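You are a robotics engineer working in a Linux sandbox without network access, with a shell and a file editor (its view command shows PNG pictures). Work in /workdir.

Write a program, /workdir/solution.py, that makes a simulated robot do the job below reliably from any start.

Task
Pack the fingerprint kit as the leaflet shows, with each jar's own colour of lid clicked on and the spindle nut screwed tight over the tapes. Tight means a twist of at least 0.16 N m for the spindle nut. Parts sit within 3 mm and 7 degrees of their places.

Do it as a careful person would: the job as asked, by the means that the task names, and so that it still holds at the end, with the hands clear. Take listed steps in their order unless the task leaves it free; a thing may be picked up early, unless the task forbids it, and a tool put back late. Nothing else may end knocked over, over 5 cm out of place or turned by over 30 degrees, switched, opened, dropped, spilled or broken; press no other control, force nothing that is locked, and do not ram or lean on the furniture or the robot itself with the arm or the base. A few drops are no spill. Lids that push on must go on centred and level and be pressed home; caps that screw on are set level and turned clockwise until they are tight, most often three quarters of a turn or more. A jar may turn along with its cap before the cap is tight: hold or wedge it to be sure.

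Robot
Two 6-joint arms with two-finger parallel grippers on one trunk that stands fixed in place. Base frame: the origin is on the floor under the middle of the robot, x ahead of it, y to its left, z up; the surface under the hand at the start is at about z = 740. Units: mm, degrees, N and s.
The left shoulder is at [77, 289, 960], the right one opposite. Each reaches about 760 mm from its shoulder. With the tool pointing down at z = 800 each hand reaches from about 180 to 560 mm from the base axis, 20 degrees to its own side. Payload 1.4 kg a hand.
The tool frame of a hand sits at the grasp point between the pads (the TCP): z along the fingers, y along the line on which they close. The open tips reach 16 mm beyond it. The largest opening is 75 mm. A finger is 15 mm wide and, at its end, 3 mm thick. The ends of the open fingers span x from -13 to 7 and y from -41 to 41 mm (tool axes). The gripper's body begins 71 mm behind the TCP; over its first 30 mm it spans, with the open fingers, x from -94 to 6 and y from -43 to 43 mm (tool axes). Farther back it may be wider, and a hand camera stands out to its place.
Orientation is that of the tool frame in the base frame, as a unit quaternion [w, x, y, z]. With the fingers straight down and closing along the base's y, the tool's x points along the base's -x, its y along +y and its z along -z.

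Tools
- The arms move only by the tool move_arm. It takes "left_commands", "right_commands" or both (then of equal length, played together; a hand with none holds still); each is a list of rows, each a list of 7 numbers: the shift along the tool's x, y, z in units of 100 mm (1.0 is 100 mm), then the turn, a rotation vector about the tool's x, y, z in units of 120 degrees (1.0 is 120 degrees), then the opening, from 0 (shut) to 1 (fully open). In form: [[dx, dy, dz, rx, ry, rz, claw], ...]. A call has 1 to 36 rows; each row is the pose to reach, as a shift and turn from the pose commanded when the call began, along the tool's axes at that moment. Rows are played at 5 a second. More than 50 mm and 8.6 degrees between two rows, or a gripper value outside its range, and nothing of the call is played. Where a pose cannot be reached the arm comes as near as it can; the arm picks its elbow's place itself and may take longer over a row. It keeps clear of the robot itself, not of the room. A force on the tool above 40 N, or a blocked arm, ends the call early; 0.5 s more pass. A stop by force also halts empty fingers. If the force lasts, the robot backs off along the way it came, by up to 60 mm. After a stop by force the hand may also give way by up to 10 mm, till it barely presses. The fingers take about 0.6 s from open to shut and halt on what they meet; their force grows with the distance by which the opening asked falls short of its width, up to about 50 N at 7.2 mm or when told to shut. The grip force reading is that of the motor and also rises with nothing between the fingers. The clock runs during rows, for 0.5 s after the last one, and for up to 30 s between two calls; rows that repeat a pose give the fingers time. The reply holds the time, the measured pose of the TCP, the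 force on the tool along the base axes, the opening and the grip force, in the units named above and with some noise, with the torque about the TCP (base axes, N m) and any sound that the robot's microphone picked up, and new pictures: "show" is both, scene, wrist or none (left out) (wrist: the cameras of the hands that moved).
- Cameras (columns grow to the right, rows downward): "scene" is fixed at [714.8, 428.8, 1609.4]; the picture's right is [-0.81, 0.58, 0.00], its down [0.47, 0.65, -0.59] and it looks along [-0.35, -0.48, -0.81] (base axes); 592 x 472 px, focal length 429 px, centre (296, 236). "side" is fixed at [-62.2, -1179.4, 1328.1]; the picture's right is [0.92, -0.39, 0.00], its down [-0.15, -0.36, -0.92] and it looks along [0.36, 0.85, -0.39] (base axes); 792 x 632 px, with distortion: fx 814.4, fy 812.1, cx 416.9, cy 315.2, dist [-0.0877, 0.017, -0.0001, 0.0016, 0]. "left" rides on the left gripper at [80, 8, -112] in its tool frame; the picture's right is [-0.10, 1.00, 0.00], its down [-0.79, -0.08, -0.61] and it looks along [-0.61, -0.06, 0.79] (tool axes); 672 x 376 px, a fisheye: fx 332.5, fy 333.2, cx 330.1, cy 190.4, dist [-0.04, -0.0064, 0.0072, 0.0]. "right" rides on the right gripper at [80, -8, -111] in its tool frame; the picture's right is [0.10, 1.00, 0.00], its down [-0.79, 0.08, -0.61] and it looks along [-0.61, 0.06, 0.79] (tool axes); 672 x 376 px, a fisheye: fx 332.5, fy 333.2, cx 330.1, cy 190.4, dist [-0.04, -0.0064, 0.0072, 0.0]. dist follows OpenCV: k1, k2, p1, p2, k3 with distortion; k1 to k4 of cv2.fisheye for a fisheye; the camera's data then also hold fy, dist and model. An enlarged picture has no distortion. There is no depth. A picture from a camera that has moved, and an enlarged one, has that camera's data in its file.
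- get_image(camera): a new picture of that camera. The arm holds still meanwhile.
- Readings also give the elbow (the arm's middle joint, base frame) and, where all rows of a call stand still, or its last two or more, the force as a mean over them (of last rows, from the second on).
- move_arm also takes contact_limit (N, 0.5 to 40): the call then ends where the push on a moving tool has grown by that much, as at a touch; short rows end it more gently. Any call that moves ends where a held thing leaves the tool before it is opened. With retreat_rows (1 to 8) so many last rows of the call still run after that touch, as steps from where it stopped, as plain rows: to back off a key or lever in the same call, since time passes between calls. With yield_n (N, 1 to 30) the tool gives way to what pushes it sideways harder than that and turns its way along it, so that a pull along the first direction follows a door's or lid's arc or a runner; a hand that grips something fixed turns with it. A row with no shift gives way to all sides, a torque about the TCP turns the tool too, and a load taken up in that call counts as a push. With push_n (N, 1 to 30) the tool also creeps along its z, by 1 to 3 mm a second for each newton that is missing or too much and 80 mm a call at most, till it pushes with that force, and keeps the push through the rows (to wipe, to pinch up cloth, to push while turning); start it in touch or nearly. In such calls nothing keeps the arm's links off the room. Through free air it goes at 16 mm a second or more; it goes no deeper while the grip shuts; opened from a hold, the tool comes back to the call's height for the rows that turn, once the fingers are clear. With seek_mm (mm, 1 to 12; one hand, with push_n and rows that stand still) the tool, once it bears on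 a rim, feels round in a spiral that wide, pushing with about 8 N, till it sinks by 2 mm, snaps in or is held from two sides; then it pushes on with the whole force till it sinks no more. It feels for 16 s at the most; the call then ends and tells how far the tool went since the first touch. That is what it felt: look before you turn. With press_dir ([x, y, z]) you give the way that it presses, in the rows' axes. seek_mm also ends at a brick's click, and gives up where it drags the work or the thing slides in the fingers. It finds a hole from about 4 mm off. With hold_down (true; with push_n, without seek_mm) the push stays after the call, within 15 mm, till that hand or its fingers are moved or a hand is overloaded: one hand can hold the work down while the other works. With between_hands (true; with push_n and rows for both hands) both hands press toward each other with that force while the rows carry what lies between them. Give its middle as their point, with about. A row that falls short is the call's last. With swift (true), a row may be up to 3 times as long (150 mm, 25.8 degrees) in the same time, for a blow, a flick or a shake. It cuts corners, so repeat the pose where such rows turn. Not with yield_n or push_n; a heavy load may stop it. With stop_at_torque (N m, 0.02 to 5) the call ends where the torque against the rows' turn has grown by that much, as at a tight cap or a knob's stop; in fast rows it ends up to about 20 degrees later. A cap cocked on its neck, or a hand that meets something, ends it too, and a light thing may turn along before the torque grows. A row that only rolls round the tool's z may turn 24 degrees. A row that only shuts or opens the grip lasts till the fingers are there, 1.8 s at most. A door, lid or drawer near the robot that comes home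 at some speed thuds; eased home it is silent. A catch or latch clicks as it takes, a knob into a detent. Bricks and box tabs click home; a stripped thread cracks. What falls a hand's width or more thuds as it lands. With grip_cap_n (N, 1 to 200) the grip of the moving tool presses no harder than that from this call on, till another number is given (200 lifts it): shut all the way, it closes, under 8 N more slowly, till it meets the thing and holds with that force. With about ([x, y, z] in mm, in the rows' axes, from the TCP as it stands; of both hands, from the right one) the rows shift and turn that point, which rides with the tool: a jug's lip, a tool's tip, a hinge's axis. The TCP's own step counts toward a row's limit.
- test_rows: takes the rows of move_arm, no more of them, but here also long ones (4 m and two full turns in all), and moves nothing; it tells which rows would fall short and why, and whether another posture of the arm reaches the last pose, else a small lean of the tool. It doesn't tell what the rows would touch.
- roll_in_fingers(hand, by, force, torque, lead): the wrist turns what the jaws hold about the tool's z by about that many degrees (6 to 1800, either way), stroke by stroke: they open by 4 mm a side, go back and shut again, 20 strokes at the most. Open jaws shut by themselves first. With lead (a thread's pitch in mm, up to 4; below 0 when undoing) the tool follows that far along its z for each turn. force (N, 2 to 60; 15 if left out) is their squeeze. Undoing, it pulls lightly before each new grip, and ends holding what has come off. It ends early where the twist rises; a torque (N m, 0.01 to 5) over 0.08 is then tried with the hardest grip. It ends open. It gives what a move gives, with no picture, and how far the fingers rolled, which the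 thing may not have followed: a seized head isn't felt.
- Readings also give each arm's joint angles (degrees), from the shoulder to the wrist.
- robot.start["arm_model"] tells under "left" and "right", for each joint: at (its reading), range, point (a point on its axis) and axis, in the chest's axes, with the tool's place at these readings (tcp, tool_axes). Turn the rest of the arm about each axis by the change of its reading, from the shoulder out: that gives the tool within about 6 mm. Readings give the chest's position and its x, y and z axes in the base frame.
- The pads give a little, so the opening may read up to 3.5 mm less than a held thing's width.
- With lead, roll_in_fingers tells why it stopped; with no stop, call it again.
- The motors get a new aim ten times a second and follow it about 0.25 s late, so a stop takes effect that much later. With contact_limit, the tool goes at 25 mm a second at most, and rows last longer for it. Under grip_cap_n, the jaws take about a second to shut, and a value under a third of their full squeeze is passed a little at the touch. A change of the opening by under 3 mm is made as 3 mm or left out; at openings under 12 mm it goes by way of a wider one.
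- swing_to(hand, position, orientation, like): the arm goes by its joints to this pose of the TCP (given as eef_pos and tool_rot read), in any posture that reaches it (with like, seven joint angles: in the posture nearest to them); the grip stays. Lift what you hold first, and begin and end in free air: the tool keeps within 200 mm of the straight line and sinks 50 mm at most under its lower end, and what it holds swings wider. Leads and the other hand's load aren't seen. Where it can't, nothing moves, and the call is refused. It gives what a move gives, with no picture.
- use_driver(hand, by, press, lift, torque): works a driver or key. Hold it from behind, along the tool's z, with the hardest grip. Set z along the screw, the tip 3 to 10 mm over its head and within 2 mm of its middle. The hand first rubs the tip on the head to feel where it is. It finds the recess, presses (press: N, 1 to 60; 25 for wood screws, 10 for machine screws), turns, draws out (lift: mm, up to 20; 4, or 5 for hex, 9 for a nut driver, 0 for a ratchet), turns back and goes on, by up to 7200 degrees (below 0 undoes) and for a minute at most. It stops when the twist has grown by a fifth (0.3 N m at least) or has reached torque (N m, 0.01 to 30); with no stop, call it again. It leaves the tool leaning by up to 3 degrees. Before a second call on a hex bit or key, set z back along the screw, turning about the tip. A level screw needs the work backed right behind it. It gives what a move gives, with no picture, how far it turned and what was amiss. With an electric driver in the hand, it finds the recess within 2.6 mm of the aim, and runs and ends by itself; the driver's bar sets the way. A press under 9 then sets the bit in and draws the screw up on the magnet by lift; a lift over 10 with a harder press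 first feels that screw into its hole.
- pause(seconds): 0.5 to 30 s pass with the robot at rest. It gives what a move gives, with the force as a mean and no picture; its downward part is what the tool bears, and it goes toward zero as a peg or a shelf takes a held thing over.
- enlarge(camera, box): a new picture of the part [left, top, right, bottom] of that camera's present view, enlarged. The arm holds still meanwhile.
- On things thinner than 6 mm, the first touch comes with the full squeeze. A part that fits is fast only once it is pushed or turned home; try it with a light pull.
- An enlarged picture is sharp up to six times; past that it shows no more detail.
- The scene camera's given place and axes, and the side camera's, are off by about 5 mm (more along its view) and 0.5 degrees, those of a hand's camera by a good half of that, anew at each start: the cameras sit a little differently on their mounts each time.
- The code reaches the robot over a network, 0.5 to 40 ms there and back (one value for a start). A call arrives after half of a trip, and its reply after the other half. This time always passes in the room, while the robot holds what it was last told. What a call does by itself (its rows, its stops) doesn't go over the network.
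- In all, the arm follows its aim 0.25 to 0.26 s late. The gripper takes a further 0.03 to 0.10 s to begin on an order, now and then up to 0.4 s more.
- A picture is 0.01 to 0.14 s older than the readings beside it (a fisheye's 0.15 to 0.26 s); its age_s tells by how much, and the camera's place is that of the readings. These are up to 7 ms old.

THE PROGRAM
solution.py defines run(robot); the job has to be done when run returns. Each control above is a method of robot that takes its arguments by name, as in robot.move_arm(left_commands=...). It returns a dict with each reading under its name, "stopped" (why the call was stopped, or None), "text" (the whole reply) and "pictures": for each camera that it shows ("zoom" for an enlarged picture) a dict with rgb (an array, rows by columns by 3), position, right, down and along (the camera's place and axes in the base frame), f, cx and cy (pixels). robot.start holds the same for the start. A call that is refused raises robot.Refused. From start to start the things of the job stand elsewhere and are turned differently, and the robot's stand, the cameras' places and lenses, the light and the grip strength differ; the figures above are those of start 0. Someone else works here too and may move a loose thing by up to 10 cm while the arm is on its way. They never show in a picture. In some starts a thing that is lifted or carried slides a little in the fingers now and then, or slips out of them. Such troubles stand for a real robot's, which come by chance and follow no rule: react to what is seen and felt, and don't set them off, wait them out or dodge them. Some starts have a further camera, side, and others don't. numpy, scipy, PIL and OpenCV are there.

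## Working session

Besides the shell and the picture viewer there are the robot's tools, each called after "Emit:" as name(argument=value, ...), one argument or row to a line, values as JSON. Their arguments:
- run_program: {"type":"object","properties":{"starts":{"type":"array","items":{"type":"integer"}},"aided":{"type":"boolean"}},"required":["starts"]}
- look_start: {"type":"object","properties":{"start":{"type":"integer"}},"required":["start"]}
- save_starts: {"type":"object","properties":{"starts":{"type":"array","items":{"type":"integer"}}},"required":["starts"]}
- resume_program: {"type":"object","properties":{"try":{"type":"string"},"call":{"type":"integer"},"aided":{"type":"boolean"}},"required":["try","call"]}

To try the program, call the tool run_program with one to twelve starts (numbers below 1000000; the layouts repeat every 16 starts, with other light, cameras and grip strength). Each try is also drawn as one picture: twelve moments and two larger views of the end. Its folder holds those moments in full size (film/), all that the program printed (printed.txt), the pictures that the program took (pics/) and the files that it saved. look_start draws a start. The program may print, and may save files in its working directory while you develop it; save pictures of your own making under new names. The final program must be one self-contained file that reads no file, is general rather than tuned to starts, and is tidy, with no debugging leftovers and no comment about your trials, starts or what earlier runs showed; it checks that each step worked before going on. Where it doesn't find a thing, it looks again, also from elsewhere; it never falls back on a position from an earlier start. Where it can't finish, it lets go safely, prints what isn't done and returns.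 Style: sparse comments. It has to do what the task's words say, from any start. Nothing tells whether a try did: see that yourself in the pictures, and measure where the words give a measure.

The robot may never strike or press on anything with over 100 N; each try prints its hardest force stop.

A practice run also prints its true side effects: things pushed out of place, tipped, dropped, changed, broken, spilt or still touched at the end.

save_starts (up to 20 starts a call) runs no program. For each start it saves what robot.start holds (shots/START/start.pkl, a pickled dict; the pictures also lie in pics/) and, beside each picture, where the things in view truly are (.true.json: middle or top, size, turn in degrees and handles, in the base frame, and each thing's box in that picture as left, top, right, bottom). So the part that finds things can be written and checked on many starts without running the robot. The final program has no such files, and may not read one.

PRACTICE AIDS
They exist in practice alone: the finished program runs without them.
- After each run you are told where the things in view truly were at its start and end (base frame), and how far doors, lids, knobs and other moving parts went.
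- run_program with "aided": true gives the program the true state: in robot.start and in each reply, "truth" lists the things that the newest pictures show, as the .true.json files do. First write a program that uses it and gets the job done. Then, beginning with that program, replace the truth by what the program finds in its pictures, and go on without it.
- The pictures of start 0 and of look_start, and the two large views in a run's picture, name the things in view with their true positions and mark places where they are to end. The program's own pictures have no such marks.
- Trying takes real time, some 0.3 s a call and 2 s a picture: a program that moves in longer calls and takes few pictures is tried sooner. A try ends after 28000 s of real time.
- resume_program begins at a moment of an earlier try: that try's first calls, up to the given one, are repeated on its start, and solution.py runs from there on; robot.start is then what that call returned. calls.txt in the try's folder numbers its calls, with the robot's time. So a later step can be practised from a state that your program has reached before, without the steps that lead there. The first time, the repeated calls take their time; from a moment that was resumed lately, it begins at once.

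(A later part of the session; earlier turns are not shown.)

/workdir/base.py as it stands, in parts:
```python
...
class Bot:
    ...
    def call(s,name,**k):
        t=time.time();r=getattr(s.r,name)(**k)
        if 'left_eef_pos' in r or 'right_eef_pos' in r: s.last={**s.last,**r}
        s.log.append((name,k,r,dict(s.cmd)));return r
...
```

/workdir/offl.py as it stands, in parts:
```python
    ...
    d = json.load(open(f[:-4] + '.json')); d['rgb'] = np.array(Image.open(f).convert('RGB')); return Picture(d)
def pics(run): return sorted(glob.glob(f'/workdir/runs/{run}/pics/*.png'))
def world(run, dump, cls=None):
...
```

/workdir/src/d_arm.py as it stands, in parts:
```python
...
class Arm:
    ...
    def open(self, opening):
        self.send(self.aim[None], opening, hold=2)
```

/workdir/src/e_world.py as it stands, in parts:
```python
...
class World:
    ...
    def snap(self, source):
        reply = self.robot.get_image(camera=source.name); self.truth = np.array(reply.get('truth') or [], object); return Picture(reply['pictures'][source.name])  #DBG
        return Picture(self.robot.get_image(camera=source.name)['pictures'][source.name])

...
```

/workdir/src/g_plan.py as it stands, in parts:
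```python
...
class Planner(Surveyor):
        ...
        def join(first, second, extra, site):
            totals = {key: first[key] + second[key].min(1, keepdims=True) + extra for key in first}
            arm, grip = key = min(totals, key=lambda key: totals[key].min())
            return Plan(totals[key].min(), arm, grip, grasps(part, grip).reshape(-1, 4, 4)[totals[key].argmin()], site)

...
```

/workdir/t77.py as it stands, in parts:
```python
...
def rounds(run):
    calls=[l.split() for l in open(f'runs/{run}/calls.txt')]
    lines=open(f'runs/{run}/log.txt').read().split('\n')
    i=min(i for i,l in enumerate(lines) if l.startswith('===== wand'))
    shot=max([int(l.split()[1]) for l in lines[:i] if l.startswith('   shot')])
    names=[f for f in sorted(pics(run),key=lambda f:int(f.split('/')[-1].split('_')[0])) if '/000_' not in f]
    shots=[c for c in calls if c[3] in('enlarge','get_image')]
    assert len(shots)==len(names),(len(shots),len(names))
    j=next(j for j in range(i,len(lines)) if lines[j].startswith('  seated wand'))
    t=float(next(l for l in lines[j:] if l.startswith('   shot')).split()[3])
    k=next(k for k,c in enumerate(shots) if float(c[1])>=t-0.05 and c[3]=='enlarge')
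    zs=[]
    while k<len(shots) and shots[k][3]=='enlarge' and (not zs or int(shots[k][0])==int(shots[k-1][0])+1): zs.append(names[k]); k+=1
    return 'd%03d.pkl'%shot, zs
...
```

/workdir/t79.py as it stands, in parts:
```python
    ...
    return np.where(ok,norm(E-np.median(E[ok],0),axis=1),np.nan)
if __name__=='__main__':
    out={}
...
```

Emit:
run_program(
  starts=[225,226,227,228,229,230,231,232,233,234,235,236],
)

```text
start 225: the program ran to its end; ended at 1034 s after 597 calls; force stops 0; side effects: none; picture: runs/078_start225/film.png
truly, at the start (base frame, mm): kit caddy middle [486.0, 30.0, 788.0], turned -174.0 degrees; powder jar middle [376.0, 467.0, 763.0], turned 107.0 degrees; powder jar middle [467.0, 210.0, 763.0], turned 123.0 degrees; powder jar middle [324.0, 242.0, 763.0], turned -171.0 degrees; powder brush middle [546.0, 406.0, 813.0], turned -94.0 degrees; powder brush middle [539.0, 302.0, 813.0], turned -94.0 degrees; magnetic wand middle [542.0, 354.0, 797.0], turned -94.0 degrees; card pack middle [633.0, -242.0, 781.0], turned -86.0 degrees; card pack middle [636.0, -290.0, 781.0], turned -86.0 degrees; ink box middle [630.0, -194.0, 781.0], turned -86.0 degrees; ultraviolet torch middle [445.0, -322.0, 783.0], turned 72.0 degrees; brass loupe middle [473.0, -153.0, 762.0], turned -148.0 degrees; lifting tape roll middle [517.0, -280.0, 752.0], turned 11.0 degrees; lifting tape roll middle [295.0, -235.0, 752.0], turned 72.0 degrees; jar lid middle [700.0, 295.0, 747.0], turned 161.0 degrees; jar lid middle [405.0, 326.0, 747.0], turned 49.0 degrees
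truly, at the end (base frame, mm): kit caddy middle [485.0, 30.0, 788.0], turned -174.0 degrees; powder jar middle [606.0, 83.0, 775.0], turned 46.0 degrees; powder jar middle [541.0, 77.0, 775.0], turned 8.0 degrees; powder jar middle [477.0, 69.0, 775.0], turned 86.0 degrees; powder brush middle [588.0, -1.0, 819.0], turned -139.0 degrees; powder brush middle [629.0, 2.0, 819.0], turned -121.0 degrees; magnetic wand middle [546.0, -6.0, 803.0], turned -132.0 degrees; card pack middle [416.0, 63.0, 785.0], turned 6.0 degrees; card pack middle [377.0, 59.0, 785.0], turned 6.0 degrees; ink box middle [339.0, 56.0, 785.0], turned 6.0 degrees; ultraviolet torch middle [494.0, -12.0, 795.0], turned -102.0 degrees; brass loupe middle [437.0, -17.0, 774.0], turned -167.0 degrees; lifting tape roll middle [366.0, -23.0, 786.0], turned 10.0 degrees; lifting tape roll middle [366.0, -23.0, 810.0], turned 96.0 degrees; jar lid middle [606.0, 83.0, 796.0], turned 120.0 degrees; jar lid middle [541.0, 77.0, 796.0], turned 19.0 degrees
The kit is packed.

start 226: the program ran to its end; ended at 1052 s after 604 calls; force stops 0; side effects: none; picture: runs/078_start226/film.png
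truly, at the start (base frame, mm): kit caddy middle [481.0, -86.0, 788.0], turned -87.0 degrees; powder jar middle [310.0, -34.0, 763.0], turned -91.0 degrees; powder jar middle [380.0, 157.0, 763.0], turned 69.0 degrees; powder jar middle [332.0, 50.0, 763.0], turned -22.0 degrees; powder brush middle [573.0, 254.0, 813.0], turned -109.0 degrees; powder brush middle [538.0, 156.0, 813.0], turned -109.0 degrees; magnetic wand middle [556.0, 205.0, 797.0], turned -109.0 degrees; card pack middle [551.0, -418.0, 781.0], turned -88.0 degrees; card pack middle [553.0, -466.0, 781.0], turned -88.0 degrees; ink box middle [550.0, -370.0, 781.0], turned -88.0 degrees; ultraviolet torch middle [547.0, -546.0, 783.0], turned -129.0 degrees; brass loupe middle [322.0, -279.0, 762.0], turned -85.0 degrees; lifting tape roll middle [661.0, -351.0, 752.0], turned 177.0 degrees; lifting tape roll middle [452.0, -401.0, 752.0], turned 12.0 degrees; jar lid middle [629.0, 52.0, 747.0], turned -69.0 degrees; jar lid middle [295.0, 241.0, 747.0], turned -149.0 degrees
truly, at the end (base frame, mm): kit caddy middle [481.0, -86.0, 788.0], turned -87.0 degrees; powder jar middle [435.0, 36.0, 775.0], turned -16.0 degrees; powder jar middle [438.0, -29.0, 775.0], turned -46.0 degrees; powder jar middle [442.0, -93.0, 775.0], turned -36.0 degrees; powder brush middle [518.0, 14.0, 819.0], turned -115.0 degrees; powder brush middle [517.0, 56.0, 819.0], turned -122.0 degrees; magnetic wand middle [521.0, -28.0, 803.0], turned -85.0 degrees; card pack middle [446.0, -153.0, 785.0], turned -87.0 degrees; card pack middle [447.0, -192.0, 785.0], turned 93.0 degrees; ink box middle [448.0, -230.0, 785.0], turned -87.0 degrees; ultraviolet torch middle [522.0, -79.0, 795.0], turned -69.0 degrees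; brass loupe middle [527.0, -136.0, 774.0], turned 8.0 degrees; lifting tape roll middle [528.0, -209.0, 810.0], turned -176.0 degrees; lifting tape roll middle [528.0, -208.0, 786.0], turned 33.0 degrees; jar lid middle [435.0, 36.0, 796.0], turned -78.0 degrees; jar lid middle [438.0, -29.0, 796.0], turned -158.0 degrees
The kit is packed.

start 227: the program ran to its end; ended at 8846 s after 5056 calls; force stops 0; side effects: fk loupe on the floor; picture: runs/078_start227/film.png
truly, at the start (base frame, mm): kit caddy middle [361.0, -88.0, 788.0], turned -88.0 degrees; powder jar middle [317.0, 145.0, 763.0], turned 95.0 degrees; powder jar middle [225.0, 144.0, 763.0], turned 168.0 degrees; powder jar middle [329.0, 274.0, 763.0], turned 127.0 degrees; powder brush middle [460.0, 253.0, 813.0], turned -92.0 degrees; powder brush middle [457.0, 149.0, 813.0], turned -92.0 degrees; magnetic wand middle [458.0, 201.0, 797.0], turned -92.0 degrees; card pack middle [348.0, -355.0, 781.0], turned -96.0 degrees; card pack middle [343.0, -403.0, 781.0], turned -96.0 degrees; ink box middle [353.0, -307.0, 781.0], turned -96.0 degrees; ultraviolet torch middle [470.0, -303.0, 783.0], turned -88.0 degrees; brass loupe middle [196.0, -23.0, 762.0], turned 154.0 degrees; lifting tape roll middle [522.0, -390.0, 752.0], turned -91.0 degrees; lifting tape roll middle [312.0, -502.0, 752.0], turned -42.0 degrees; jar lid middle [533.0, 164.0, 747.0], turned 110.0 degrees; jar lid middle [471.0, 365.0, 747.0], turned 15.0 degrees
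truly, at the end (base frame, mm): kit caddy middle [267.0, -144.0, 796.0], turned -68.0 degrees; powder jar middle [232.0, -163.0, 783.0], turned 144.0 degrees; powder brush middle [249.0, 4.0, 820.0], turned -169.0 degrees; powder brush middle [264.0, -36.0, 822.0], turned 168.0 degrees; magnetic wand middle [286.0, -76.0, 808.0], turned -178.0 degrees; card pack middle [240.0, -209.0, 812.0], turned 49.0 degrees; card pack middle [335.0, 387.0, 773.0], turned 149.0 degrees; ink box middle [284.0, -291.0, 800.0], turned -68.0 degrees; ultraviolet torch middle [304.0, -124.0, 803.0], turned -17.0 degrees; lifting tape roll middle [350.0, -243.0, 824.0], turned 5.0 degrees; lifting tape roll middle [350.0, -245.0, 800.0], turned 29.0 degrees; jar lid middle [185.0, -42.0, 797.0], turned 3.0 degrees; jar lid middle [209.0, -102.0, 800.0], turned -13.0 degrees; jar lid middle [232.0, -162.0, 804.0], turned 89.0 degrees; spindle nut middle [431.0, -236.0, 758.0], turned 126.0 degrees; pack block middle [348.0, -354.0, 749.0], turned -96.0 degrees
s not to be seen
loupe: it is not to be seen
loupe: it is not to be seen
loupe: it is not to be seen
loupe: it is not to be seen
loupe: it is not to be seen
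loupe: it is not to be seen
outer brush: it does not sit right
outer brush: it does not sit right
outer brush: it does not sit right
outer brush: it does not sit right
outer brush: it does not sit right
outer brush: it does not sit right
outer brush: it does not sit right
outer brush: it does not sit right
outer brush: it does not sit right
outer brush: it does not sit right
outer brush: it does not sit right
outer brush: it does not sit right
inner brush: it does not sit right
inner brush: it does not sit right
inner brush: it does not sit right
inner brush: it does not sit right
inner brush: it does not sit right
inner brush: it does not sit right
inner brush: it does not sit right
inner brush: it does not sit right
inner brush: it does not sit right
inner brush: it does not sit right
inner brush: it does not sit right
inner brush: it does not sit right
black cards: it does not sit right
ink box: it does not sit right
ink box: the caddy is not where it was seen
ink box: the caddy is not where it was seen
ink box: the caddy is not where it was seen
ink box: it does not go in
ink box: the fingers did not close on it
ink box: the hand does not get to its place
ink box: the fingers did not close on it
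ink box: the caddy is not to be seen
ink box: the caddy is not to be seen
ink box: no grip reaches it
black cards: it does not sit right
wand: it does not sit right
black cards: the caddy is not to be seen
black cards: the caddy is not where it was seen
black cards: the hand does not get to its place
black cards: its place is out of reach
black cards: its place is out of reach
black cards: it is not where it was seen
black cards: the caddy is not to be seen
black cards: the caddy is not to be seen
white cards: it does not sit right
white cards: it is not where it was seen
white cards: the fingers did not close on it
white cards: the caddy is not to be seen
white cards: the caddy is not to be seen
white cards: the caddy is not to be seen
white cards: the caddy is not to be seen
white cards: the caddy is not to be seen
white cards: the caddy is not to be seen
white cards: the caddy is not to be seen
white cards: the caddy is not to be seen
white cards: the caddy is not to be seen
white cards: the caddy is not to be seen
Not done: white cards, black cards, ink box, spindle nut, loupe, outer brush, inner brush

start 228: the program ran to its end; ended at 1039 s after 564 calls; force stops 0; side effects: none; picture: runs/078_start228/film.png
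truly, at the start (base frame, mm): kit caddy middle [445.0, -44.0, 788.0], turned 98.0 degrees; powder jar middle [249.0, -54.0, 763.0], turned -11.0 degrees; powder jar middle [338.0, 281.0, 763.0], turned -1.0 degrees; powder jar middle [375.0, 360.0, 763.0], turned 139.0 degrees; powder brush middle [488.0, 291.0, 813.0], turned -97.0 degrees; powder brush middle [474.0, 188.0, 813.0], turned -97.0 degrees; magnetic wand middle [481.0, 240.0, 797.0], turned -97.0 degrees; card pack middle [474.0, -322.0, 781.0], turned -79.0 degrees; card pack middle [483.0, -369.0, 781.0], turned -79.0 degrees; ink box middle [465.0, -274.0, 781.0], turned -79.0 degrees; ultraviolet torch middle [321.0, -390.0, 783.0], turned 47.0 degrees; brass loupe middle [257.0, -428.0, 762.0], turned -51.0 degrees; lifting tape roll middle [274.0, -233.0, 752.0], turned 83.0 degrees; lifting tape roll middle [440.0, -457.0, 752.0], turned -123.0 degrees; jar lid middle [281.0, 24.0, 747.0], turned 48.0 degrees; jar lid middle [622.0, 404.0, 747.0], turned 101.0 degrees
truly, at the end (base frame, mm): kit caddy middle [446.0, -44.0, 788.0], turned 97.0 degrees; powder jar middle [501.0, -163.0, 775.0], turned 32.0 degrees; powder jar middle [494.0, -99.0, 775.0], turned -44.0 degrees; powder jar middle [484.0, -33.0, 775.0], turned -25.0 degrees; powder brush middle [422.0, -188.0, 819.0], turned -149.0 degrees; powder brush middle [416.0, -146.0, 819.0], turned -137.0 degrees; magnetic wand middle [411.0, -104.0, 803.0], turned -167.0 degrees; card pack middle [478.0, 27.0, 785.0], turned 97.0 degrees; card pack middle [473.0, 64.0, 785.0], turned 97.0 degrees; ink box middle [467.0, 102.0, 785.0], turned 97.0 degrees; ultraviolet torch middle [406.0, -54.0, 795.0], turned 150.0 degrees;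 brass loupe middle [397.0, 4.0, 774.0], turned 107.0 degrees; lifting tape roll middle [391.0, 74.0, 810.0], turned -144.0 degrees; lifting tape roll middle [391.0, 75.0, 786.0], turned -73.0 degrees; jar lid middle [501.0, -163.0, 796.0], turned 0.0 degrees; jar lid middle [494.0, -99.0, 796.0], turned 48.0 degrees
The kit is packed.

start 229: the program ran to its end; ended at 2529 s after 1395 calls; force stops 0; side effects: fk wand on the floor; picture: runs/078_start229/film.png
truly, at the start (base frame, mm): kit caddy middle [553.0, 1.0, 788.0], turned 90.0 degrees; powder jar middle [371.0, 307.0, 763.0], turned -6.0 degrees; powder jar middle [336.0, 464.0, 763.0], turned 40.0 degrees; powder jar middle [699.0, 342.0, 763.0], turned 39.0 degrees; powder brush middle [507.0, 330.0, 813.0], turned -121.0 degrees; powder brush middle [453.0, 242.0, 813.0], turned -121.0 degrees; magnetic wand middle [480.0, 286.0, 797.0], turned -121.0 degrees; card pack middle [523.0, -340.0, 781.0], turned -83.0 degrees; card pack middle [529.0, -387.0, 781.0], turned -83.0 degrees; ink box middle [517.0, -292.0, 781.0], turned -83.0 degrees; ultraviolet torch middle [598.0, -213.0, 783.0], turned 41.0 degrees; brass loupe middle [388.0, -370.0, 762.0], turned -27.0 degrees; lifting tape roll middle [351.0, -44.0, 752.0], turned -6.0 degrees; lifting tape roll middle [417.0, -258.0, 752.0], turned 94.0 degrees; jar lid middle [610.0, 356.0, 747.0], turned -153.0 degrees; jar lid middle [308.0, 236.0, 747.0], turned 135.0 degrees
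truly, at the end (base frame, mm): kit caddy middle [553.0, 1.0, 788.0], turned 90.0 degrees; powder jar middle [593.0, -124.0, 775.0], turned -43.0 degrees; powder jar middle [592.0, -58.0, 775.0], turned -45.0 degrees; powder jar middle [593.0, 7.0, 775.0], turned 6.0 degrees; powder brush middle [511.0, -96.0, 819.0], turned -162.0 degrees; powder brush middle [510.0, -138.0, 819.0], turned -149.0 degrees; magnetic wand middle [166.0, -97.0, 69.0], turned -69.0 degrees; card pack middle [594.0, 68.0, 785.0], turned -90.0 degrees; card pack middle [593.0, 105.0, 785.0], turned 91.0 degrees; ink box middle [594.0, 144.0, 785.0], turned 90.0 degrees; ultraviolet torch middle [511.0, -4.0, 795.0], turned 59.0 degrees; brass loupe middle [511.0, 54.0, 774.0], turned 57.0 degrees; lifting tape roll middle [513.0, 126.0, 810.0], turned 18.0 degrees; lifting tape roll middle [513.0, 126.0, 786.0], turned 129.0 degrees; jar lid middle [593.0, -124.0, 796.0], turned -166.0 degrees; jar lid middle [592.0, -58.0, 796.0], turned 86.0 degrees
black cards: it has slipped out of the fingers
lower tape: it is not where it was seen
wand: it has slipped out of the fingers
wand: it is not where it was seen
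wand: no grip reaches it
wand: no grip reaches it
wand: no grip reaches it
wand: no grip reaches it
wand: no grip reaches it
wand: no grip reaches it
wand: no grip reaches it
wand: no grip reaches it
wand: no grip reaches it
wand: it is not where it was seen
Not done: wand

start 230: the program ran to its end; ended at 1118 s after 618 calls; force stops 0; side effects: none; picture: runs/078_start230/film.png
truly, at the start (base frame, mm): kit caddy middle [379.0, -19.0, 788.0], turned -86.0 degrees; powder jar middle [192.0, 162.0, 763.0], turned 1.0 degrees; powder jar middle [284.0, 269.0, 763.0], turned 175.0 degrees; powder jar middle [394.0, 439.0, 763.0], turned 25.0 degrees; powder brush middle [376.0, 334.0, 813.0], turned -94.0 degrees; powder brush middle [369.0, 230.0, 813.0], turned -94.0 degrees; magnetic wand middle [372.0, 282.0, 797.0], turned -94.0 degrees; card pack middle [467.0, -299.0, 781.0], turned -120.0 degrees; card pack middle [443.0, -341.0, 781.0], turned -120.0 degrees; ink box middle [492.0, -258.0, 781.0], turned -120.0 degrees; ultraviolet torch middle [306.0, -456.0, 783.0], turned 93.0 degrees; brass loupe middle [524.0, -111.0, 762.0], turned 70.0 degrees; lifting tape roll middle [229.0, -155.0, 752.0], turned -93.0 degrees; lifting tape roll middle [203.0, -259.0, 752.0], turned 31.0 degrees; jar lid middle [204.0, 299.0, 747.0], turned 15.0 degrees; jar lid middle [534.0, 183.0, 747.0], turned -10.0 degrees
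truly, at the end (base frame, mm): kit caddy middle [379.0, -19.0, 788.0], turned -86.0 degrees; powder jar middle [329.0, 103.0, 775.0], turned -30.0 degrees; powder jar middle [335.0, 37.0, 775.0], turned -164.0 degrees; powder jar middle [340.0, -28.0, 775.0], turned -109.0 degrees; powder brush middle [412.0, 123.0, 819.0], turned -139.0 degrees; powder brush middle [414.0, 81.0, 819.0], turned -175.0 degrees; magnetic wand middle [418.0, 40.0, 803.0], turned 154.0 degrees; card pack middle [345.0, -88.0, 785.0], turned -86.0 degrees; card pack middle [348.0, -126.0, 785.0], turned -86.0 degrees; ink box middle [350.0, -163.0, 785.0], turned -86.0 degrees; ultraviolet torch middle [420.0, -11.0, 795.0], turned 91.0 degrees; brass loupe middle [425.0, -70.0, 774.0], turned 139.0 degrees; lifting tape roll middle [429.0, -141.0, 786.0], turned -47.0 degrees; lifting tape roll middle [429.0, -141.0, 810.0], turned 18.0 degrees; jar lid middle [329.0, 103.0, 796.0], turned -34.0 degrees; jar lid middle [335.0, 37.0, 796.0], turned 54.0 degrees
outer brush: it does not sit right
The kit is packed.

start 231: the program ran to its end; ended at 1136 s after 634 calls; force stops 0; side effects: none; picture: runs/078_start231/film.png
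truly, at the start (base frame, mm): kit caddy middle [375.0, -84.0, 788.0], turned 97.0 degrees; powder jar middle [631.0, 214.0, 763.0], turned 151.0 degrees; powder jar middle [571.0, 30.0, 763.0], turned 86.0 degrees; powder jar middle [357.0, 137.0, 763.0], turned 109.0 degrees; powder brush middle [446.0, 255.0, 813.0], turned -87.0 degrees; powder brush middle [452.0, 151.0, 813.0], turned -87.0 degrees; magnetic wand middle [449.0, 203.0, 797.0], turned -87.0 degrees; card pack middle [487.0, -380.0, 781.0], turned -110.0 degrees; card pack middle [471.0, -425.0, 781.0], turned -110.0 degrees; ink box middle [503.0, -334.0, 781.0], turned -110.0 degrees; ultraviolet torch middle [608.0, -523.0, 783.0], turned 38.0 degrees; brass loupe middle [430.0, -515.0, 762.0], turned 173.0 degrees; lifting tape roll middle [353.0, -359.0, 752.0], turned -94.0 degrees; lifting tape roll middle [255.0, -321.0, 752.0], turned 133.0 degrees; jar lid middle [252.0, 152.0, 747.0], turned -136.0 degrees; jar lid middle [312.0, 370.0, 747.0], turned 52.0 degrees
truly, at the end (base frame, mm): kit caddy middle [375.0, -84.0, 788.0], turned 97.0 degrees; powder jar middle [430.0, -204.0, 775.0], turned 121.0 degrees; powder jar middle [422.0, -139.0, 775.0], turned 72.0 degrees; powder jar middle [415.0, -75.0, 775.0], turned -4.0 degrees; powder brush middle [350.0, -228.0, 819.0], turned -143.0 degrees; powder brush middle [345.0, -186.0, 819.0], turned -131.0 degrees; magnetic wand middle [340.0, -144.0, 803.0], turned -143.0 degrees; card pack middle [407.0, -14.0, 785.0], turned -83.0 degrees; card pack middle [402.0, 23.0, 785.0], turned -83.0 degrees; ink box middle [399.0, 61.0, 785.0], turned -83.0 degrees; ultraviolet torch middle [334.0, -94.0, 795.0], turned 98.0 degrees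; brass loupe middle [327.0, -36.0, 774.0], turned -72.0 degrees; lifting tape roll middle [320.0, 35.0, 810.0], turned 3.0 degrees; lifting tape roll middle [321.0, 35.0, 786.0], turned -155.0 degrees; jar lid middle [430.0, -204.0, 796.0], turned -93.0 degrees; jar lid middle [422.0, -139.0, 796.0], turned -31.0 degrees
white jar: it is not where it was seen
The kit is packed.

start 232: the program ran to its end; ended at 1159 s after 608 calls; force stops 0; side effects: none; picture: runs/078_start232/film.png
truly, at the start (base frame, mm): kit caddy middle [321.0, -46.0, 788.0], turned 112.0 degrees; powder jar middle [360.0, 482.0, 763.0], turned -57.0 degrees; powder jar middle [543.0, 358.0, 763.0], turned 111.0 degrees; powder jar middle [222.0, 236.0, 763.0], turned -94.0 degrees; powder brush middle [435.0, 313.0, 813.0], turned -109.0 degrees; powder brush middle [402.0, 215.0, 813.0], turned -109.0 degrees; magnetic wand middle [419.0, 264.0, 797.0], turned -109.0 degrees; card pack middle [501.0, -339.0, 781.0], turned -84.0 degrees; card pack middle [506.0, -386.0, 781.0], turned -84.0 degrees; ink box middle [496.0, -291.0, 781.0], turned -84.0 degrees; ultraviolet torch middle [404.0, -438.0, 783.0], turned -130.0 degrees; brass loupe middle [194.0, -323.0, 762.0], turned -170.0 degrees; lifting tape roll middle [525.0, -62.0, 752.0], turned -171.0 degrees; lifting tape roll middle [291.0, -375.0, 752.0], turned -163.0 degrees; jar lid middle [571.0, 187.0, 747.0], turned -119.0 degrees; jar lid middle [237.0, 309.0, 747.0], turned 154.0 degrees
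truly, at the end (base frame, mm): kit caddy middle [321.0, -45.0, 788.0], turned 112.0 degrees; powder jar middle [404.0, -147.0, 775.0], turned -120.0 degrees; powder jar middle [380.0, -86.0, 775.0], turned 66.0 degrees; powder jar middle [357.0, -26.0, 775.0], turned -67.0 degrees; powder brush middle [334.0, -191.0, 819.0], turned -11.0 degrees; powder brush middle [317.0, -152.0, 819.0], turned 148.0 degrees; magnetic wand middle [302.0, -113.0, 803.0], turned -63.0 degrees; card pack middle [333.0, 30.0, 785.0], turned 112.0 degrees; card pack middle [319.0, 66.0, 785.0], turned 111.0 degrees; ink box middle [305.0, 102.0, 785.0], turned 111.0 degrees; ultraviolet torch middle [283.0, -65.0, 795.0], turned -78.0 degrees; brass loupe middle [263.0, -12.0, 774.0], turned -154.0 degrees; lifting tape roll middle [237.0, 55.0, 810.0], turned -7.0 degrees; lifting tape roll middle [238.0, 56.0, 786.0], turned -111.0 degrees; jar lid middle [404.0, -147.0, 796.0], turned 178.0 degrees; jar lid middle [380.0, -86.0, 796.0], turned -65.0 degrees
black jar: it is not where it was seen
The kit is packed.

start 233: the program ran to its end; ended at 1006 s after 560 calls; force stops 0; side effects: none; picture: runs/078_start233/film.png
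truly, at the start (base frame, mm): kit caddy middle [356.0, -18.0, 788.0], turned -90.0 degrees; powder jar middle [594.0, 66.0, 763.0], turned 18.0 degrees; powder jar middle [636.0, 437.0, 763.0], turned -166.0 degrees; powder jar middle [473.0, 401.0, 763.0], turned 89.0 degrees; powder brush middle [565.0, 318.0, 813.0], turned -83.0 degrees; powder brush middle [578.0, 215.0, 813.0], turned -83.0 degrees; magnetic wand middle [571.0, 266.0, 797.0], turned -83.0 degrees; card pack middle [555.0, -340.0, 781.0], turned -90.0 degrees; card pack middle [555.0, -388.0, 781.0], turned -90.0 degrees; ink box middle [555.0, -292.0, 781.0], turned -90.0 degrees; ultraviolet torch middle [404.0, -307.0, 783.0], turned 15.0 degrees; brass loupe middle [644.0, -230.0, 762.0], turned -74.0 degrees; lifting tape roll middle [341.0, -446.0, 752.0], turned 156.0 degrees; lifting tape roll middle [545.0, -172.0, 752.0], turned 99.0 degrees; jar lid middle [293.0, 252.0, 747.0], turned 33.0 degrees; jar lid middle [417.0, 212.0, 747.0], turned -21.0 degrees
truly, at the end (base frame, mm): kit caddy middle [356.0, -19.0, 788.0], turned -90.0 degrees; powder jar middle [316.0, 107.0, 775.0], turned 7.0 degrees; powder jar middle [316.0, 42.0, 775.0], turned 140.0 degrees; powder jar middle [317.0, -24.0, 775.0], turned -13.0 degrees; powder brush middle [398.0, 121.0, 819.0], turned -102.0 degrees; powder brush middle [398.0, 79.0, 819.0], turned -84.0 degrees; magnetic wand middle [399.0, 37.0, 803.0], turned -79.0 degrees; card pack middle [316.0, -84.0, 785.0], turned -91.0 degrees; card pack middle [316.0, -122.0, 785.0], turned -90.0 degrees; ink box middle [317.0, -161.0, 785.0], turned -90.0 degrees; ultraviolet torch middle [399.0, -13.0, 795.0], turned 128.0 degrees; brass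 loupe middle [398.0, -72.0, 774.0], turned -68.0 degrees; lifting tape roll middle [396.0, -145.0, 786.0], turned -151.0 degrees; lifting tape roll middle [397.0, -143.0, 810.0], turned 4.0 degrees; jar lid middle [316.0, 107.0, 796.0], turned 9.0 degrees; jar lid middle [316.0, 42.0, 796.0], turned -44.0 degrees
The kit is packed.

start 234: the program ran to its end; ended at 1234 s after 688 calls; force stops 0; side effects: none; picture: runs/078_start234/film.png
truly, at the start (base frame, mm): kit caddy middle [421.0, 106.0, 788.0], turned -173.0 degrees; powder jar middle [296.0, 258.0, 763.0], turned -178.0 degrees; powder jar middle [333.0, 367.0, 763.0], turned -168.0 degrees; powder jar middle [259.0, 370.0, 763.0], turned -109.0 degrees; powder brush middle [462.0, 388.0, 813.0], turned -93.0 degrees; powder brush middle [457.0, 284.0, 813.0], turned -93.0 degrees; magnetic wand middle [459.0, 336.0, 797.0], turned -93.0 degrees; card pack middle [510.0, -179.0, 781.0], turned -92.0 degrees; card pack middle [508.0, -227.0, 781.0], turned -92.0 degrees; ink box middle [512.0, -131.0, 781.0], turned -92.0 degrees; ultraviolet torch middle [434.0, -36.0, 783.0], turned 19.0 degrees; brass loupe middle [383.0, -230.0, 762.0], turned -169.0 degrees; lifting tape roll middle [249.0, -180.0, 752.0], turned 114.0 degrees; lifting tape roll middle [267.0, -335.0, 752.0], turned -148.0 degrees; jar lid middle [301.0, 460.0, 747.0], turned -142.0 degrees; jar lid middle [550.0, 291.0, 747.0], turned -90.0 degrees
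truly, at the end (base frame, mm): kit caddy middle [421.0, 106.0, 788.0], turned -173.0 degrees; powder jar middle [539.0, 162.0, 775.0], turned -76.0 degrees; powder jar middle [476.0, 153.0, 775.0], turned -179.0 degrees; powder jar middle [409.0, 145.0, 775.0], turned -139.0 degrees; powder brush middle [524.0, 77.0, 819.0], turned -125.0 degrees; powder brush middle [565.0, 82.0, 819.0], turned -107.0 degrees; magnetic wand middle [482.0, 71.0, 803.0], turned 115.0 degrees; card pack middle [350.0, 137.0, 785.0], turned -173.0 degrees; card pack middle [313.0, 133.0, 785.0], turned -173.0 degrees; ink box middle [275.0, 127.0, 785.0], turned -173.0 degrees; ultraviolet torch middle [431.0, 65.0, 795.0], turned -16.0 degrees; brass loupe middle [373.0, 57.0, 774.0], turned -174.0 degrees; lifting tape roll middle [302.0, 50.0, 810.0], turned 110.0 degrees; lifting tape roll middle [301.0, 51.0, 786.0], turned -134.0 degrees; jar lid middle [539.0, 162.0, 796.0], turned 160.0 degrees; jar lid middle [476.0, 153.0, 796.0], turned 169.0 degrees
upper tape: it has slipped out of the fingers
upper tape: it has slipped out of the fingers
The kit is packed.

start 235: the program ran to its end; ended at 1273 s after 728 calls; force stops 0; side effects: none; picture: runs/078_start235/film.png
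truly, at the start (base frame, mm): kit caddy middle [374.0, 42.0, 788.0], turned 92.0 degrees; powder jar middle [245.0, 130.0, 763.0], turned -97.0 degrees; powder jar middle [541.0, 229.0, 763.0], turned 156.0 degrees; powder jar middle [266.0, 411.0, 763.0], turned 127.0 degrees; powder brush middle [389.0, 413.0, 813.0], turned -109.0 degrees; powder brush middle [355.0, 315.0, 813.0], turned -109.0 degrees; magnetic wand middle [372.0, 364.0, 797.0], turned -109.0 degrees; card pack middle [449.0, -326.0, 781.0], turned -90.0 degrees; card pack middle [449.0, -374.0, 781.0], turned -90.0 degrees; ink box middle [449.0, -278.0, 781.0], turned -90.0 degrees; ultraviolet torch middle [545.0, -303.0, 783.0], turned -146.0 degrees; brass loupe middle [355.0, -410.0, 762.0], turned -128.0 degrees; lifting tape roll middle [300.0, -248.0, 752.0], turned -79.0 degrees; lifting tape roll middle [233.0, -371.0, 752.0], turned -24.0 degrees; jar lid middle [261.0, 335.0, 747.0], turned -148.0 degrees; jar lid middle [349.0, 515.0, 747.0], turned -97.0 degrees
truly, at the end (base frame, mm): kit caddy middle [374.0, 42.0, 788.0], turned 92.0 degrees; powder jar middle [419.0, -81.0, 775.0], turned -140.0 degrees; powder jar middle [417.0, -17.0, 775.0], turned 74.0 degrees; powder jar middle [414.0, 48.0, 775.0], turned 63.0 degrees; powder brush middle [336.0, -59.0, 819.0], turned -99.0 degrees; powder brush middle [338.0, -100.0, 819.0], turned 87.0 degrees; magnetic wand middle [334.0, -17.0, 803.0], turned -106.0 degrees; card pack middle [411.0, 109.0, 785.0], turned -88.0 degrees; card pack middle [411.0, 148.0, 785.0], turned 92.0 degrees; ink box middle [408.0, 186.0, 785.0], turned 92.0 degrees; ultraviolet torch middle [332.0, 35.0, 795.0], turned 0.0 degrees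; brass loupe middle [331.0, 93.0, 774.0], turned -12.0 degrees; lifting tape roll middle [330.0, 166.0, 810.0], turned -52.0 degrees; lifting tape roll middle [329.0, 165.0, 786.0], turned -147.0 degrees; jar lid middle [419.0, -81.0, 796.0], turned -171.0 degrees; jar lid middle [417.0, -17.0, 796.0], turned -172.0 degrees
black cards: it has slipped out of the fingers
black cards: its place is out of reach
black cards: its place is out of reach
The kit is packed.

start 236: the program ran to its end; ended at 1154 s after 643 calls; force stops 0; side effects: none; picture: runs/078_start236/film.png
truly, at the start (base frame, mm): kit caddy middle [500.0, -111.0, 788.0], turned -90.0 degrees; powder jar middle [641.0, 55.0, 763.0], turned 111.0 degrees; powder jar middle [402.0, 277.0, 763.0], turned 12.0 degrees; powder jar middle [498.0, 154.0, 763.0], turned -69.0 degrees; powder brush middle [594.0, 242.0, 813.0], turned -74.0 degrees; powder brush middle [622.0, 142.0, 813.0], turned -74.0 degrees; magnetic wand middle [608.0, 192.0, 797.0], turned -74.0 degrees; card pack middle [500.0, -405.0, 781.0], turned -93.0 degrees; card pack middle [498.0, -453.0, 781.0], turned -93.0 degrees; ink box middle [502.0, -357.0, 781.0], turned -93.0 degrees; ultraviolet torch middle [340.0, -497.0, 783.0], turned -127.0 degrees; brass loupe middle [434.0, -531.0, 762.0], turned 105.0 degrees; lifting tape roll middle [310.0, -379.0, 752.0], turned 115.0 degrees; lifting tape roll middle [336.0, -260.0, 752.0], turned 179.0 degrees; jar lid middle [429.0, 171.0, 747.0], turned -84.0 degrees; jar lid middle [283.0, 254.0, 747.0], turned 90.0 degrees
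truly, at the end (base frame, mm): kit caddy middle [500.0, -111.0, 788.0], turned -91.0 degrees; powder jar middle [461.0, 15.0, 775.0], turned 99.0 degrees; powder jar middle [460.0, -51.0, 775.0], turned -167.0 degrees; powder jar middle [460.0, -115.0, 775.0], turned -95.0 degrees; powder brush middle [544.0, 28.0, 819.0], turned -103.0 degrees; powder brush middle [543.0, -13.0, 819.0], turned -73.0 degrees; magnetic wand middle [542.0, -55.0, 803.0], turned -67.0 degrees; card pack middle [460.0, -177.0, 785.0], turned 89.0 degrees; card pack middle [459.0, -215.0, 785.0], turned 89.0 degrees; ink box middle [459.0, -252.0, 785.0], turned 89.0 degrees; ultraviolet torch middle [542.0, -106.0, 795.0], turned 179.0 degrees; brass loupe middle [540.0, -164.0, 774.0], turned -90.0 degrees; lifting tape roll middle [539.0, -236.0, 786.0], turned 145.0 degrees; lifting tape roll middle [539.0, -237.0, 810.0], turned 173.0 degrees; jar lid middle [461.0, 15.0, 796.0], turned -97.0 degrees; jar lid middle [460.0, -51.0, 796.0], turned 109.0 degrees
loupe: it has slipped out of the fingers
The kit is packed.
```

```bash
cd /workdir; uniq -c runs/078_start227/printed.txt | head -60; ls runs/078_start227/film; ls runs/078_start227/pics | wc -l
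```

```text
      1 spindle nut: it does not sit right
      4 spindle nut: the caddy is not where it was seen
      1 spindle nut: it did not stay where it was put
      4 spindle nut: it is not where it was seen
      1 spindle nut: the caddy is not where it was seen
     12 loupe: it is not to be seen
     12 outer brush: it does not sit right
     12 inner brush: it does not sit right
      1 black cards: it does not sit right
      1 ink box: it does not sit right
      3 ink box: the caddy is not where it was seen
      1 ink box: it does not go in
      1 ink box: the fingers did not close on it
      1 ink box: the hand does not get to its place
      1 ink box: the fingers did not close on it
      2 ink box: the caddy is not to be seen
      1 ink box: no grip reaches it
      1 black cards: it does not sit right
      1 wand: it does not sit right
      1 black cards: the caddy is not to be seen
      1 black cards: the caddy is not where it was seen
      1 black cards: the hand does not get to its place
      2 black cards: its place is out of reach
      1 black cards: it is not where it was seen
      2 black cards: the caddy is not to be seen
      1 white cards: it does not sit right
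      1 white cards: it is not where it was seen
      1 white cards: the fingers did not close on it
     10 white cards: the caddy is not to be seen
      1 Not done: white cards, black cards, ink box, spindle nut, loupe, outer brush, inner brush
00_0s.png
01_981s.png
02_2203s.png
03_4093s.png
04_5312s.png
05_6019s.png
06_6645s.png
07_7005s.png
08_7642s.png
09_8064s.png
10_8395s.png
11_8846s.png
4570
```

View /workdir/runs/078_start227/film.png

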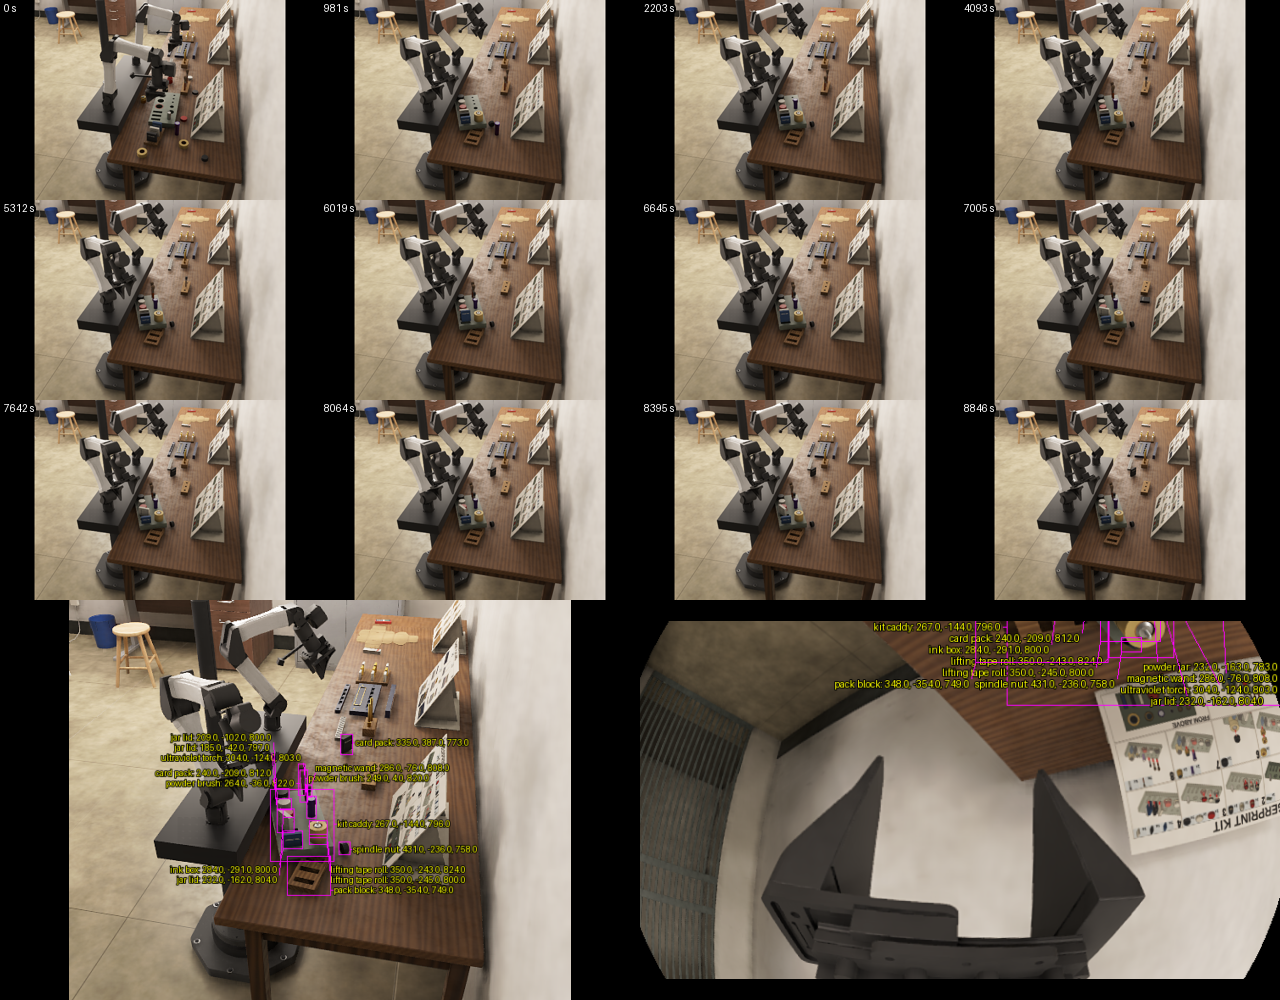

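```bash
cd /workdir && cat > pc.py <<'E'
import sys,glob,cv2,numpy as np
# pc.py RUN_startS list t0 t1 | pc.py RUN_startS cols call...
def table(run):
    calls=[l.split() for l in open(f'runs/{run}/calls.txt')]
    names=[f for f in sorted(glob.glob(f'runs/{run}/pics/*.png'),key=lambda f:int(f.split('/')[-1].split('_')[0])) if '/000_' not in f]
    it=iter(names)
    return [(int(c[0]),float(c[1]),' '.join(c[3:]),next(it,None) if c[3] in('enlarge','get_image') else None) for c in calls]
if __name__=='__main__':
    T=table(sys.argv[1])
    if sys.argv[2]=='list':
        print(' | '.join('%d %.0f %s'%(n,t,f.split('/')[-1][:-4] if f else k[:40]) for n,t,k,f in T if float(sys.argv[3])<=t<=float(sys.argv[4])))
    else:
        cols=int(sys.argv[2]);ims=[];by={r[0]:r for r in T}
        for a in sys.argv[3:]:
            n,t,k,f=by[int(a)];im=cv2.imread(f)
            im=(255*(im/255)**0.75).astype(np.uint8)
            if im.shape[1]==672: im=cv2.resize(im,None,fx=1.5,fy=1.5,interpolation=cv2.INTER_CUBIC)[:470,180:830]
            else: im=cv2.resize(im,None,fx=470/im.shape[0],fy=470/im.shape[0],interpolation=cv2.INTER_AREA);im=np.pad(im,((0,0),(0,max(0,650-im.shape[1])),(0,0)))[:470,:650]
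            im=im.copy();cv2.putText(im,'%d t=%.0f'%(n,t),(5,20),0,0.7,(0,255,255),2);ims.append(im)
        while len(ims)%cols: ims.append(0*ims[0])
        cv2.imwrite('v/m.png',np.vstack([np.hstack(ims[i:i+cols]) for i in range(0,len(ims),cols)]))
E
python3 pc.py 078_start227 list 500 820
```

```text
281 501 move_arm | 282 501 320_right | 283 503 move_arm | 284 504 move_arm | 285 506 move_arm | 286 506 324_right | 287 507 swing_to | 288 513 move_arm | 289 518 move_arm | 290 518 329_right | 291 520 move_arm | 292 520 331_right | 293 522 move_arm | 294 524 move_arm | 295 526 move_arm | 296 526 swing_to | 297 528 move_arm | 298 530 move_arm | 299 530 338_right | 300 533 swing_to | 301 541 move_arm | 302 541 342_right | 303 543 move_arm | 304 543 344_right | 305 543 345_zoom | 306 543 346_zoom | 307 545 move_arm | 308 546 move_arm | 309 547 swing_to | 310 548 move_arm | 311 550 move_arm | 312 551 move_arm | 313 551 353_right | 314 552 swing_to | 315 560 move_arm | 316 560 356_right | 317 562 move_arm | 318 562 358_right | 319 564 move_arm | 320 566 move_arm | 321 566 swing_to | 322 572 move_arm | 323 574 move_arm | 324 576 move_arm | 325 576 366_right | 326 576 367_zoom | 327 576 368_zoom | 328 577 swing_to | 329 578 swing_to | 330 579 move_arm | 331 582 move_arm | 332 583 swing_to | 333 585 move_arm | 334 585 375_scene | 335 585 376_side | 336 586 377_zoom | 337 586 378_zoom | 338 586 379_zoom | 339 586 380_zoom | 340 588 swing_to | 341 590 move_arm | 342 590 383_left | 343 593 move_arm | 344 593 385_left | 345 596 move_arm | 346 596 387_left | 347 600 move_arm | 348 600 389_left | 349 607 move_arm | 350 607 391_left | 351 610 move_arm | 352 610 393_left | 353 614 move_arm | 354 614 395_left | 355 618 move_arm | 356 618 398_left | 357 620 swing_to | 358 622 move_arm |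 359 622 swing_to | 360 626 move_arm | 361 626 403_right | 362 628 move_arm | 363 628 405_right | 364 632 move_arm | 365 632 407_right | 366 636 move_arm | 367 636 409_right | 368 642 move_arm | 369 642 411_right | 370 646 move_arm | 371 646 413_right | 372 650 move_arm | 373 650 415_right | 374 654 move_arm | 375 654 418_right | 376 656 swing_to | 377 658 move_arm | 378 666 swing_to | 379 669 move_arm | 380 669 423_right | 381 669 424_zoom | 382 669 425_zoom | 383 672 move_arm | 384 672 427_right | 385 674 move_arm | 386 675 move_arm | 387 677 move_arm | 388 677 431_right | 389 678 swing_to | 390 684 move_arm | 391 684 434_right | 392 684 435_zoom | 393 684 436_zoom | 394 685 swing_to | 395 686 swing_to | 396 687 move_arm | 397 689 move_arm | 398 689 442_scene | 399 689 443_side | 400 689 444_zoom | 401 689 445_zoom | 402 689 446_zoom | 403 689 447_zoom | 404 689 448_right | 405 711 swing_to | 406 717 move_arm | 407 717 451_right | 408 718 452_zoom | 409 718 453_zoom | 410 720 swing_to | 411 720 swing_to | 412 722 move_arm | 413 724 move_arm | 414 724 458_scene | 415 724 459_side | 416 724 460_zoom | 417 724 461_zoom | 418 724 462_zoom | 419 724 463_zoom | 420 724 464_right | 421 743 swing_to | 422 749 move_arm | 423 749 467_right | 424 751 move_arm | 425 751 469_right | 426 752 470_zoom | 427 752 471_zoom | 428 755 move_arm | 429 756 move_arm | 430 758 move_arm | 431 758 475_right | 432 759 476_zoom | 433 759 477_zoom | 434 764 swing_to | 435 765 move_arm | 436 765 481_right | 437 766 482_zoom | 438 766 483_zoom | 439 768 move_arm | 440 768 485_right | 441 769 486_zoom | 442 769 487_zoom | 443 771 move_arm | 444 772 move_arm | 445 773 swing_to | 446 775 move_arm | 447 776 move_arm | 448 778 move_arm | 449 778 494_right | 450 779 495_zoom | 451 779 496_zoom | 452 781 swing_to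 | 453 784 move_arm | 454 784 499_right | 455 785 500_zoom | 456 785 501_zoom | 457 787 swing_to | 458 787 swing_to | 459 788 move_arm | 460 791 move_arm | 461 791 506_scene | 462 791 507_side | 463 791 508_zoom | 464 791 509_zoom | 465 791 510_zoom | 466 791 511_zoom | 467 791 512_right | 468 810 swing_to | 469 814 move_arm | 470 819 move_arm | 471 819 516_right | 472 820 517_zoom
```

```bash
cd /workdir && python3 pc.py 078_start227 3 318 325 326 327 380 381 388 391 392
```

```text
(no output)
```

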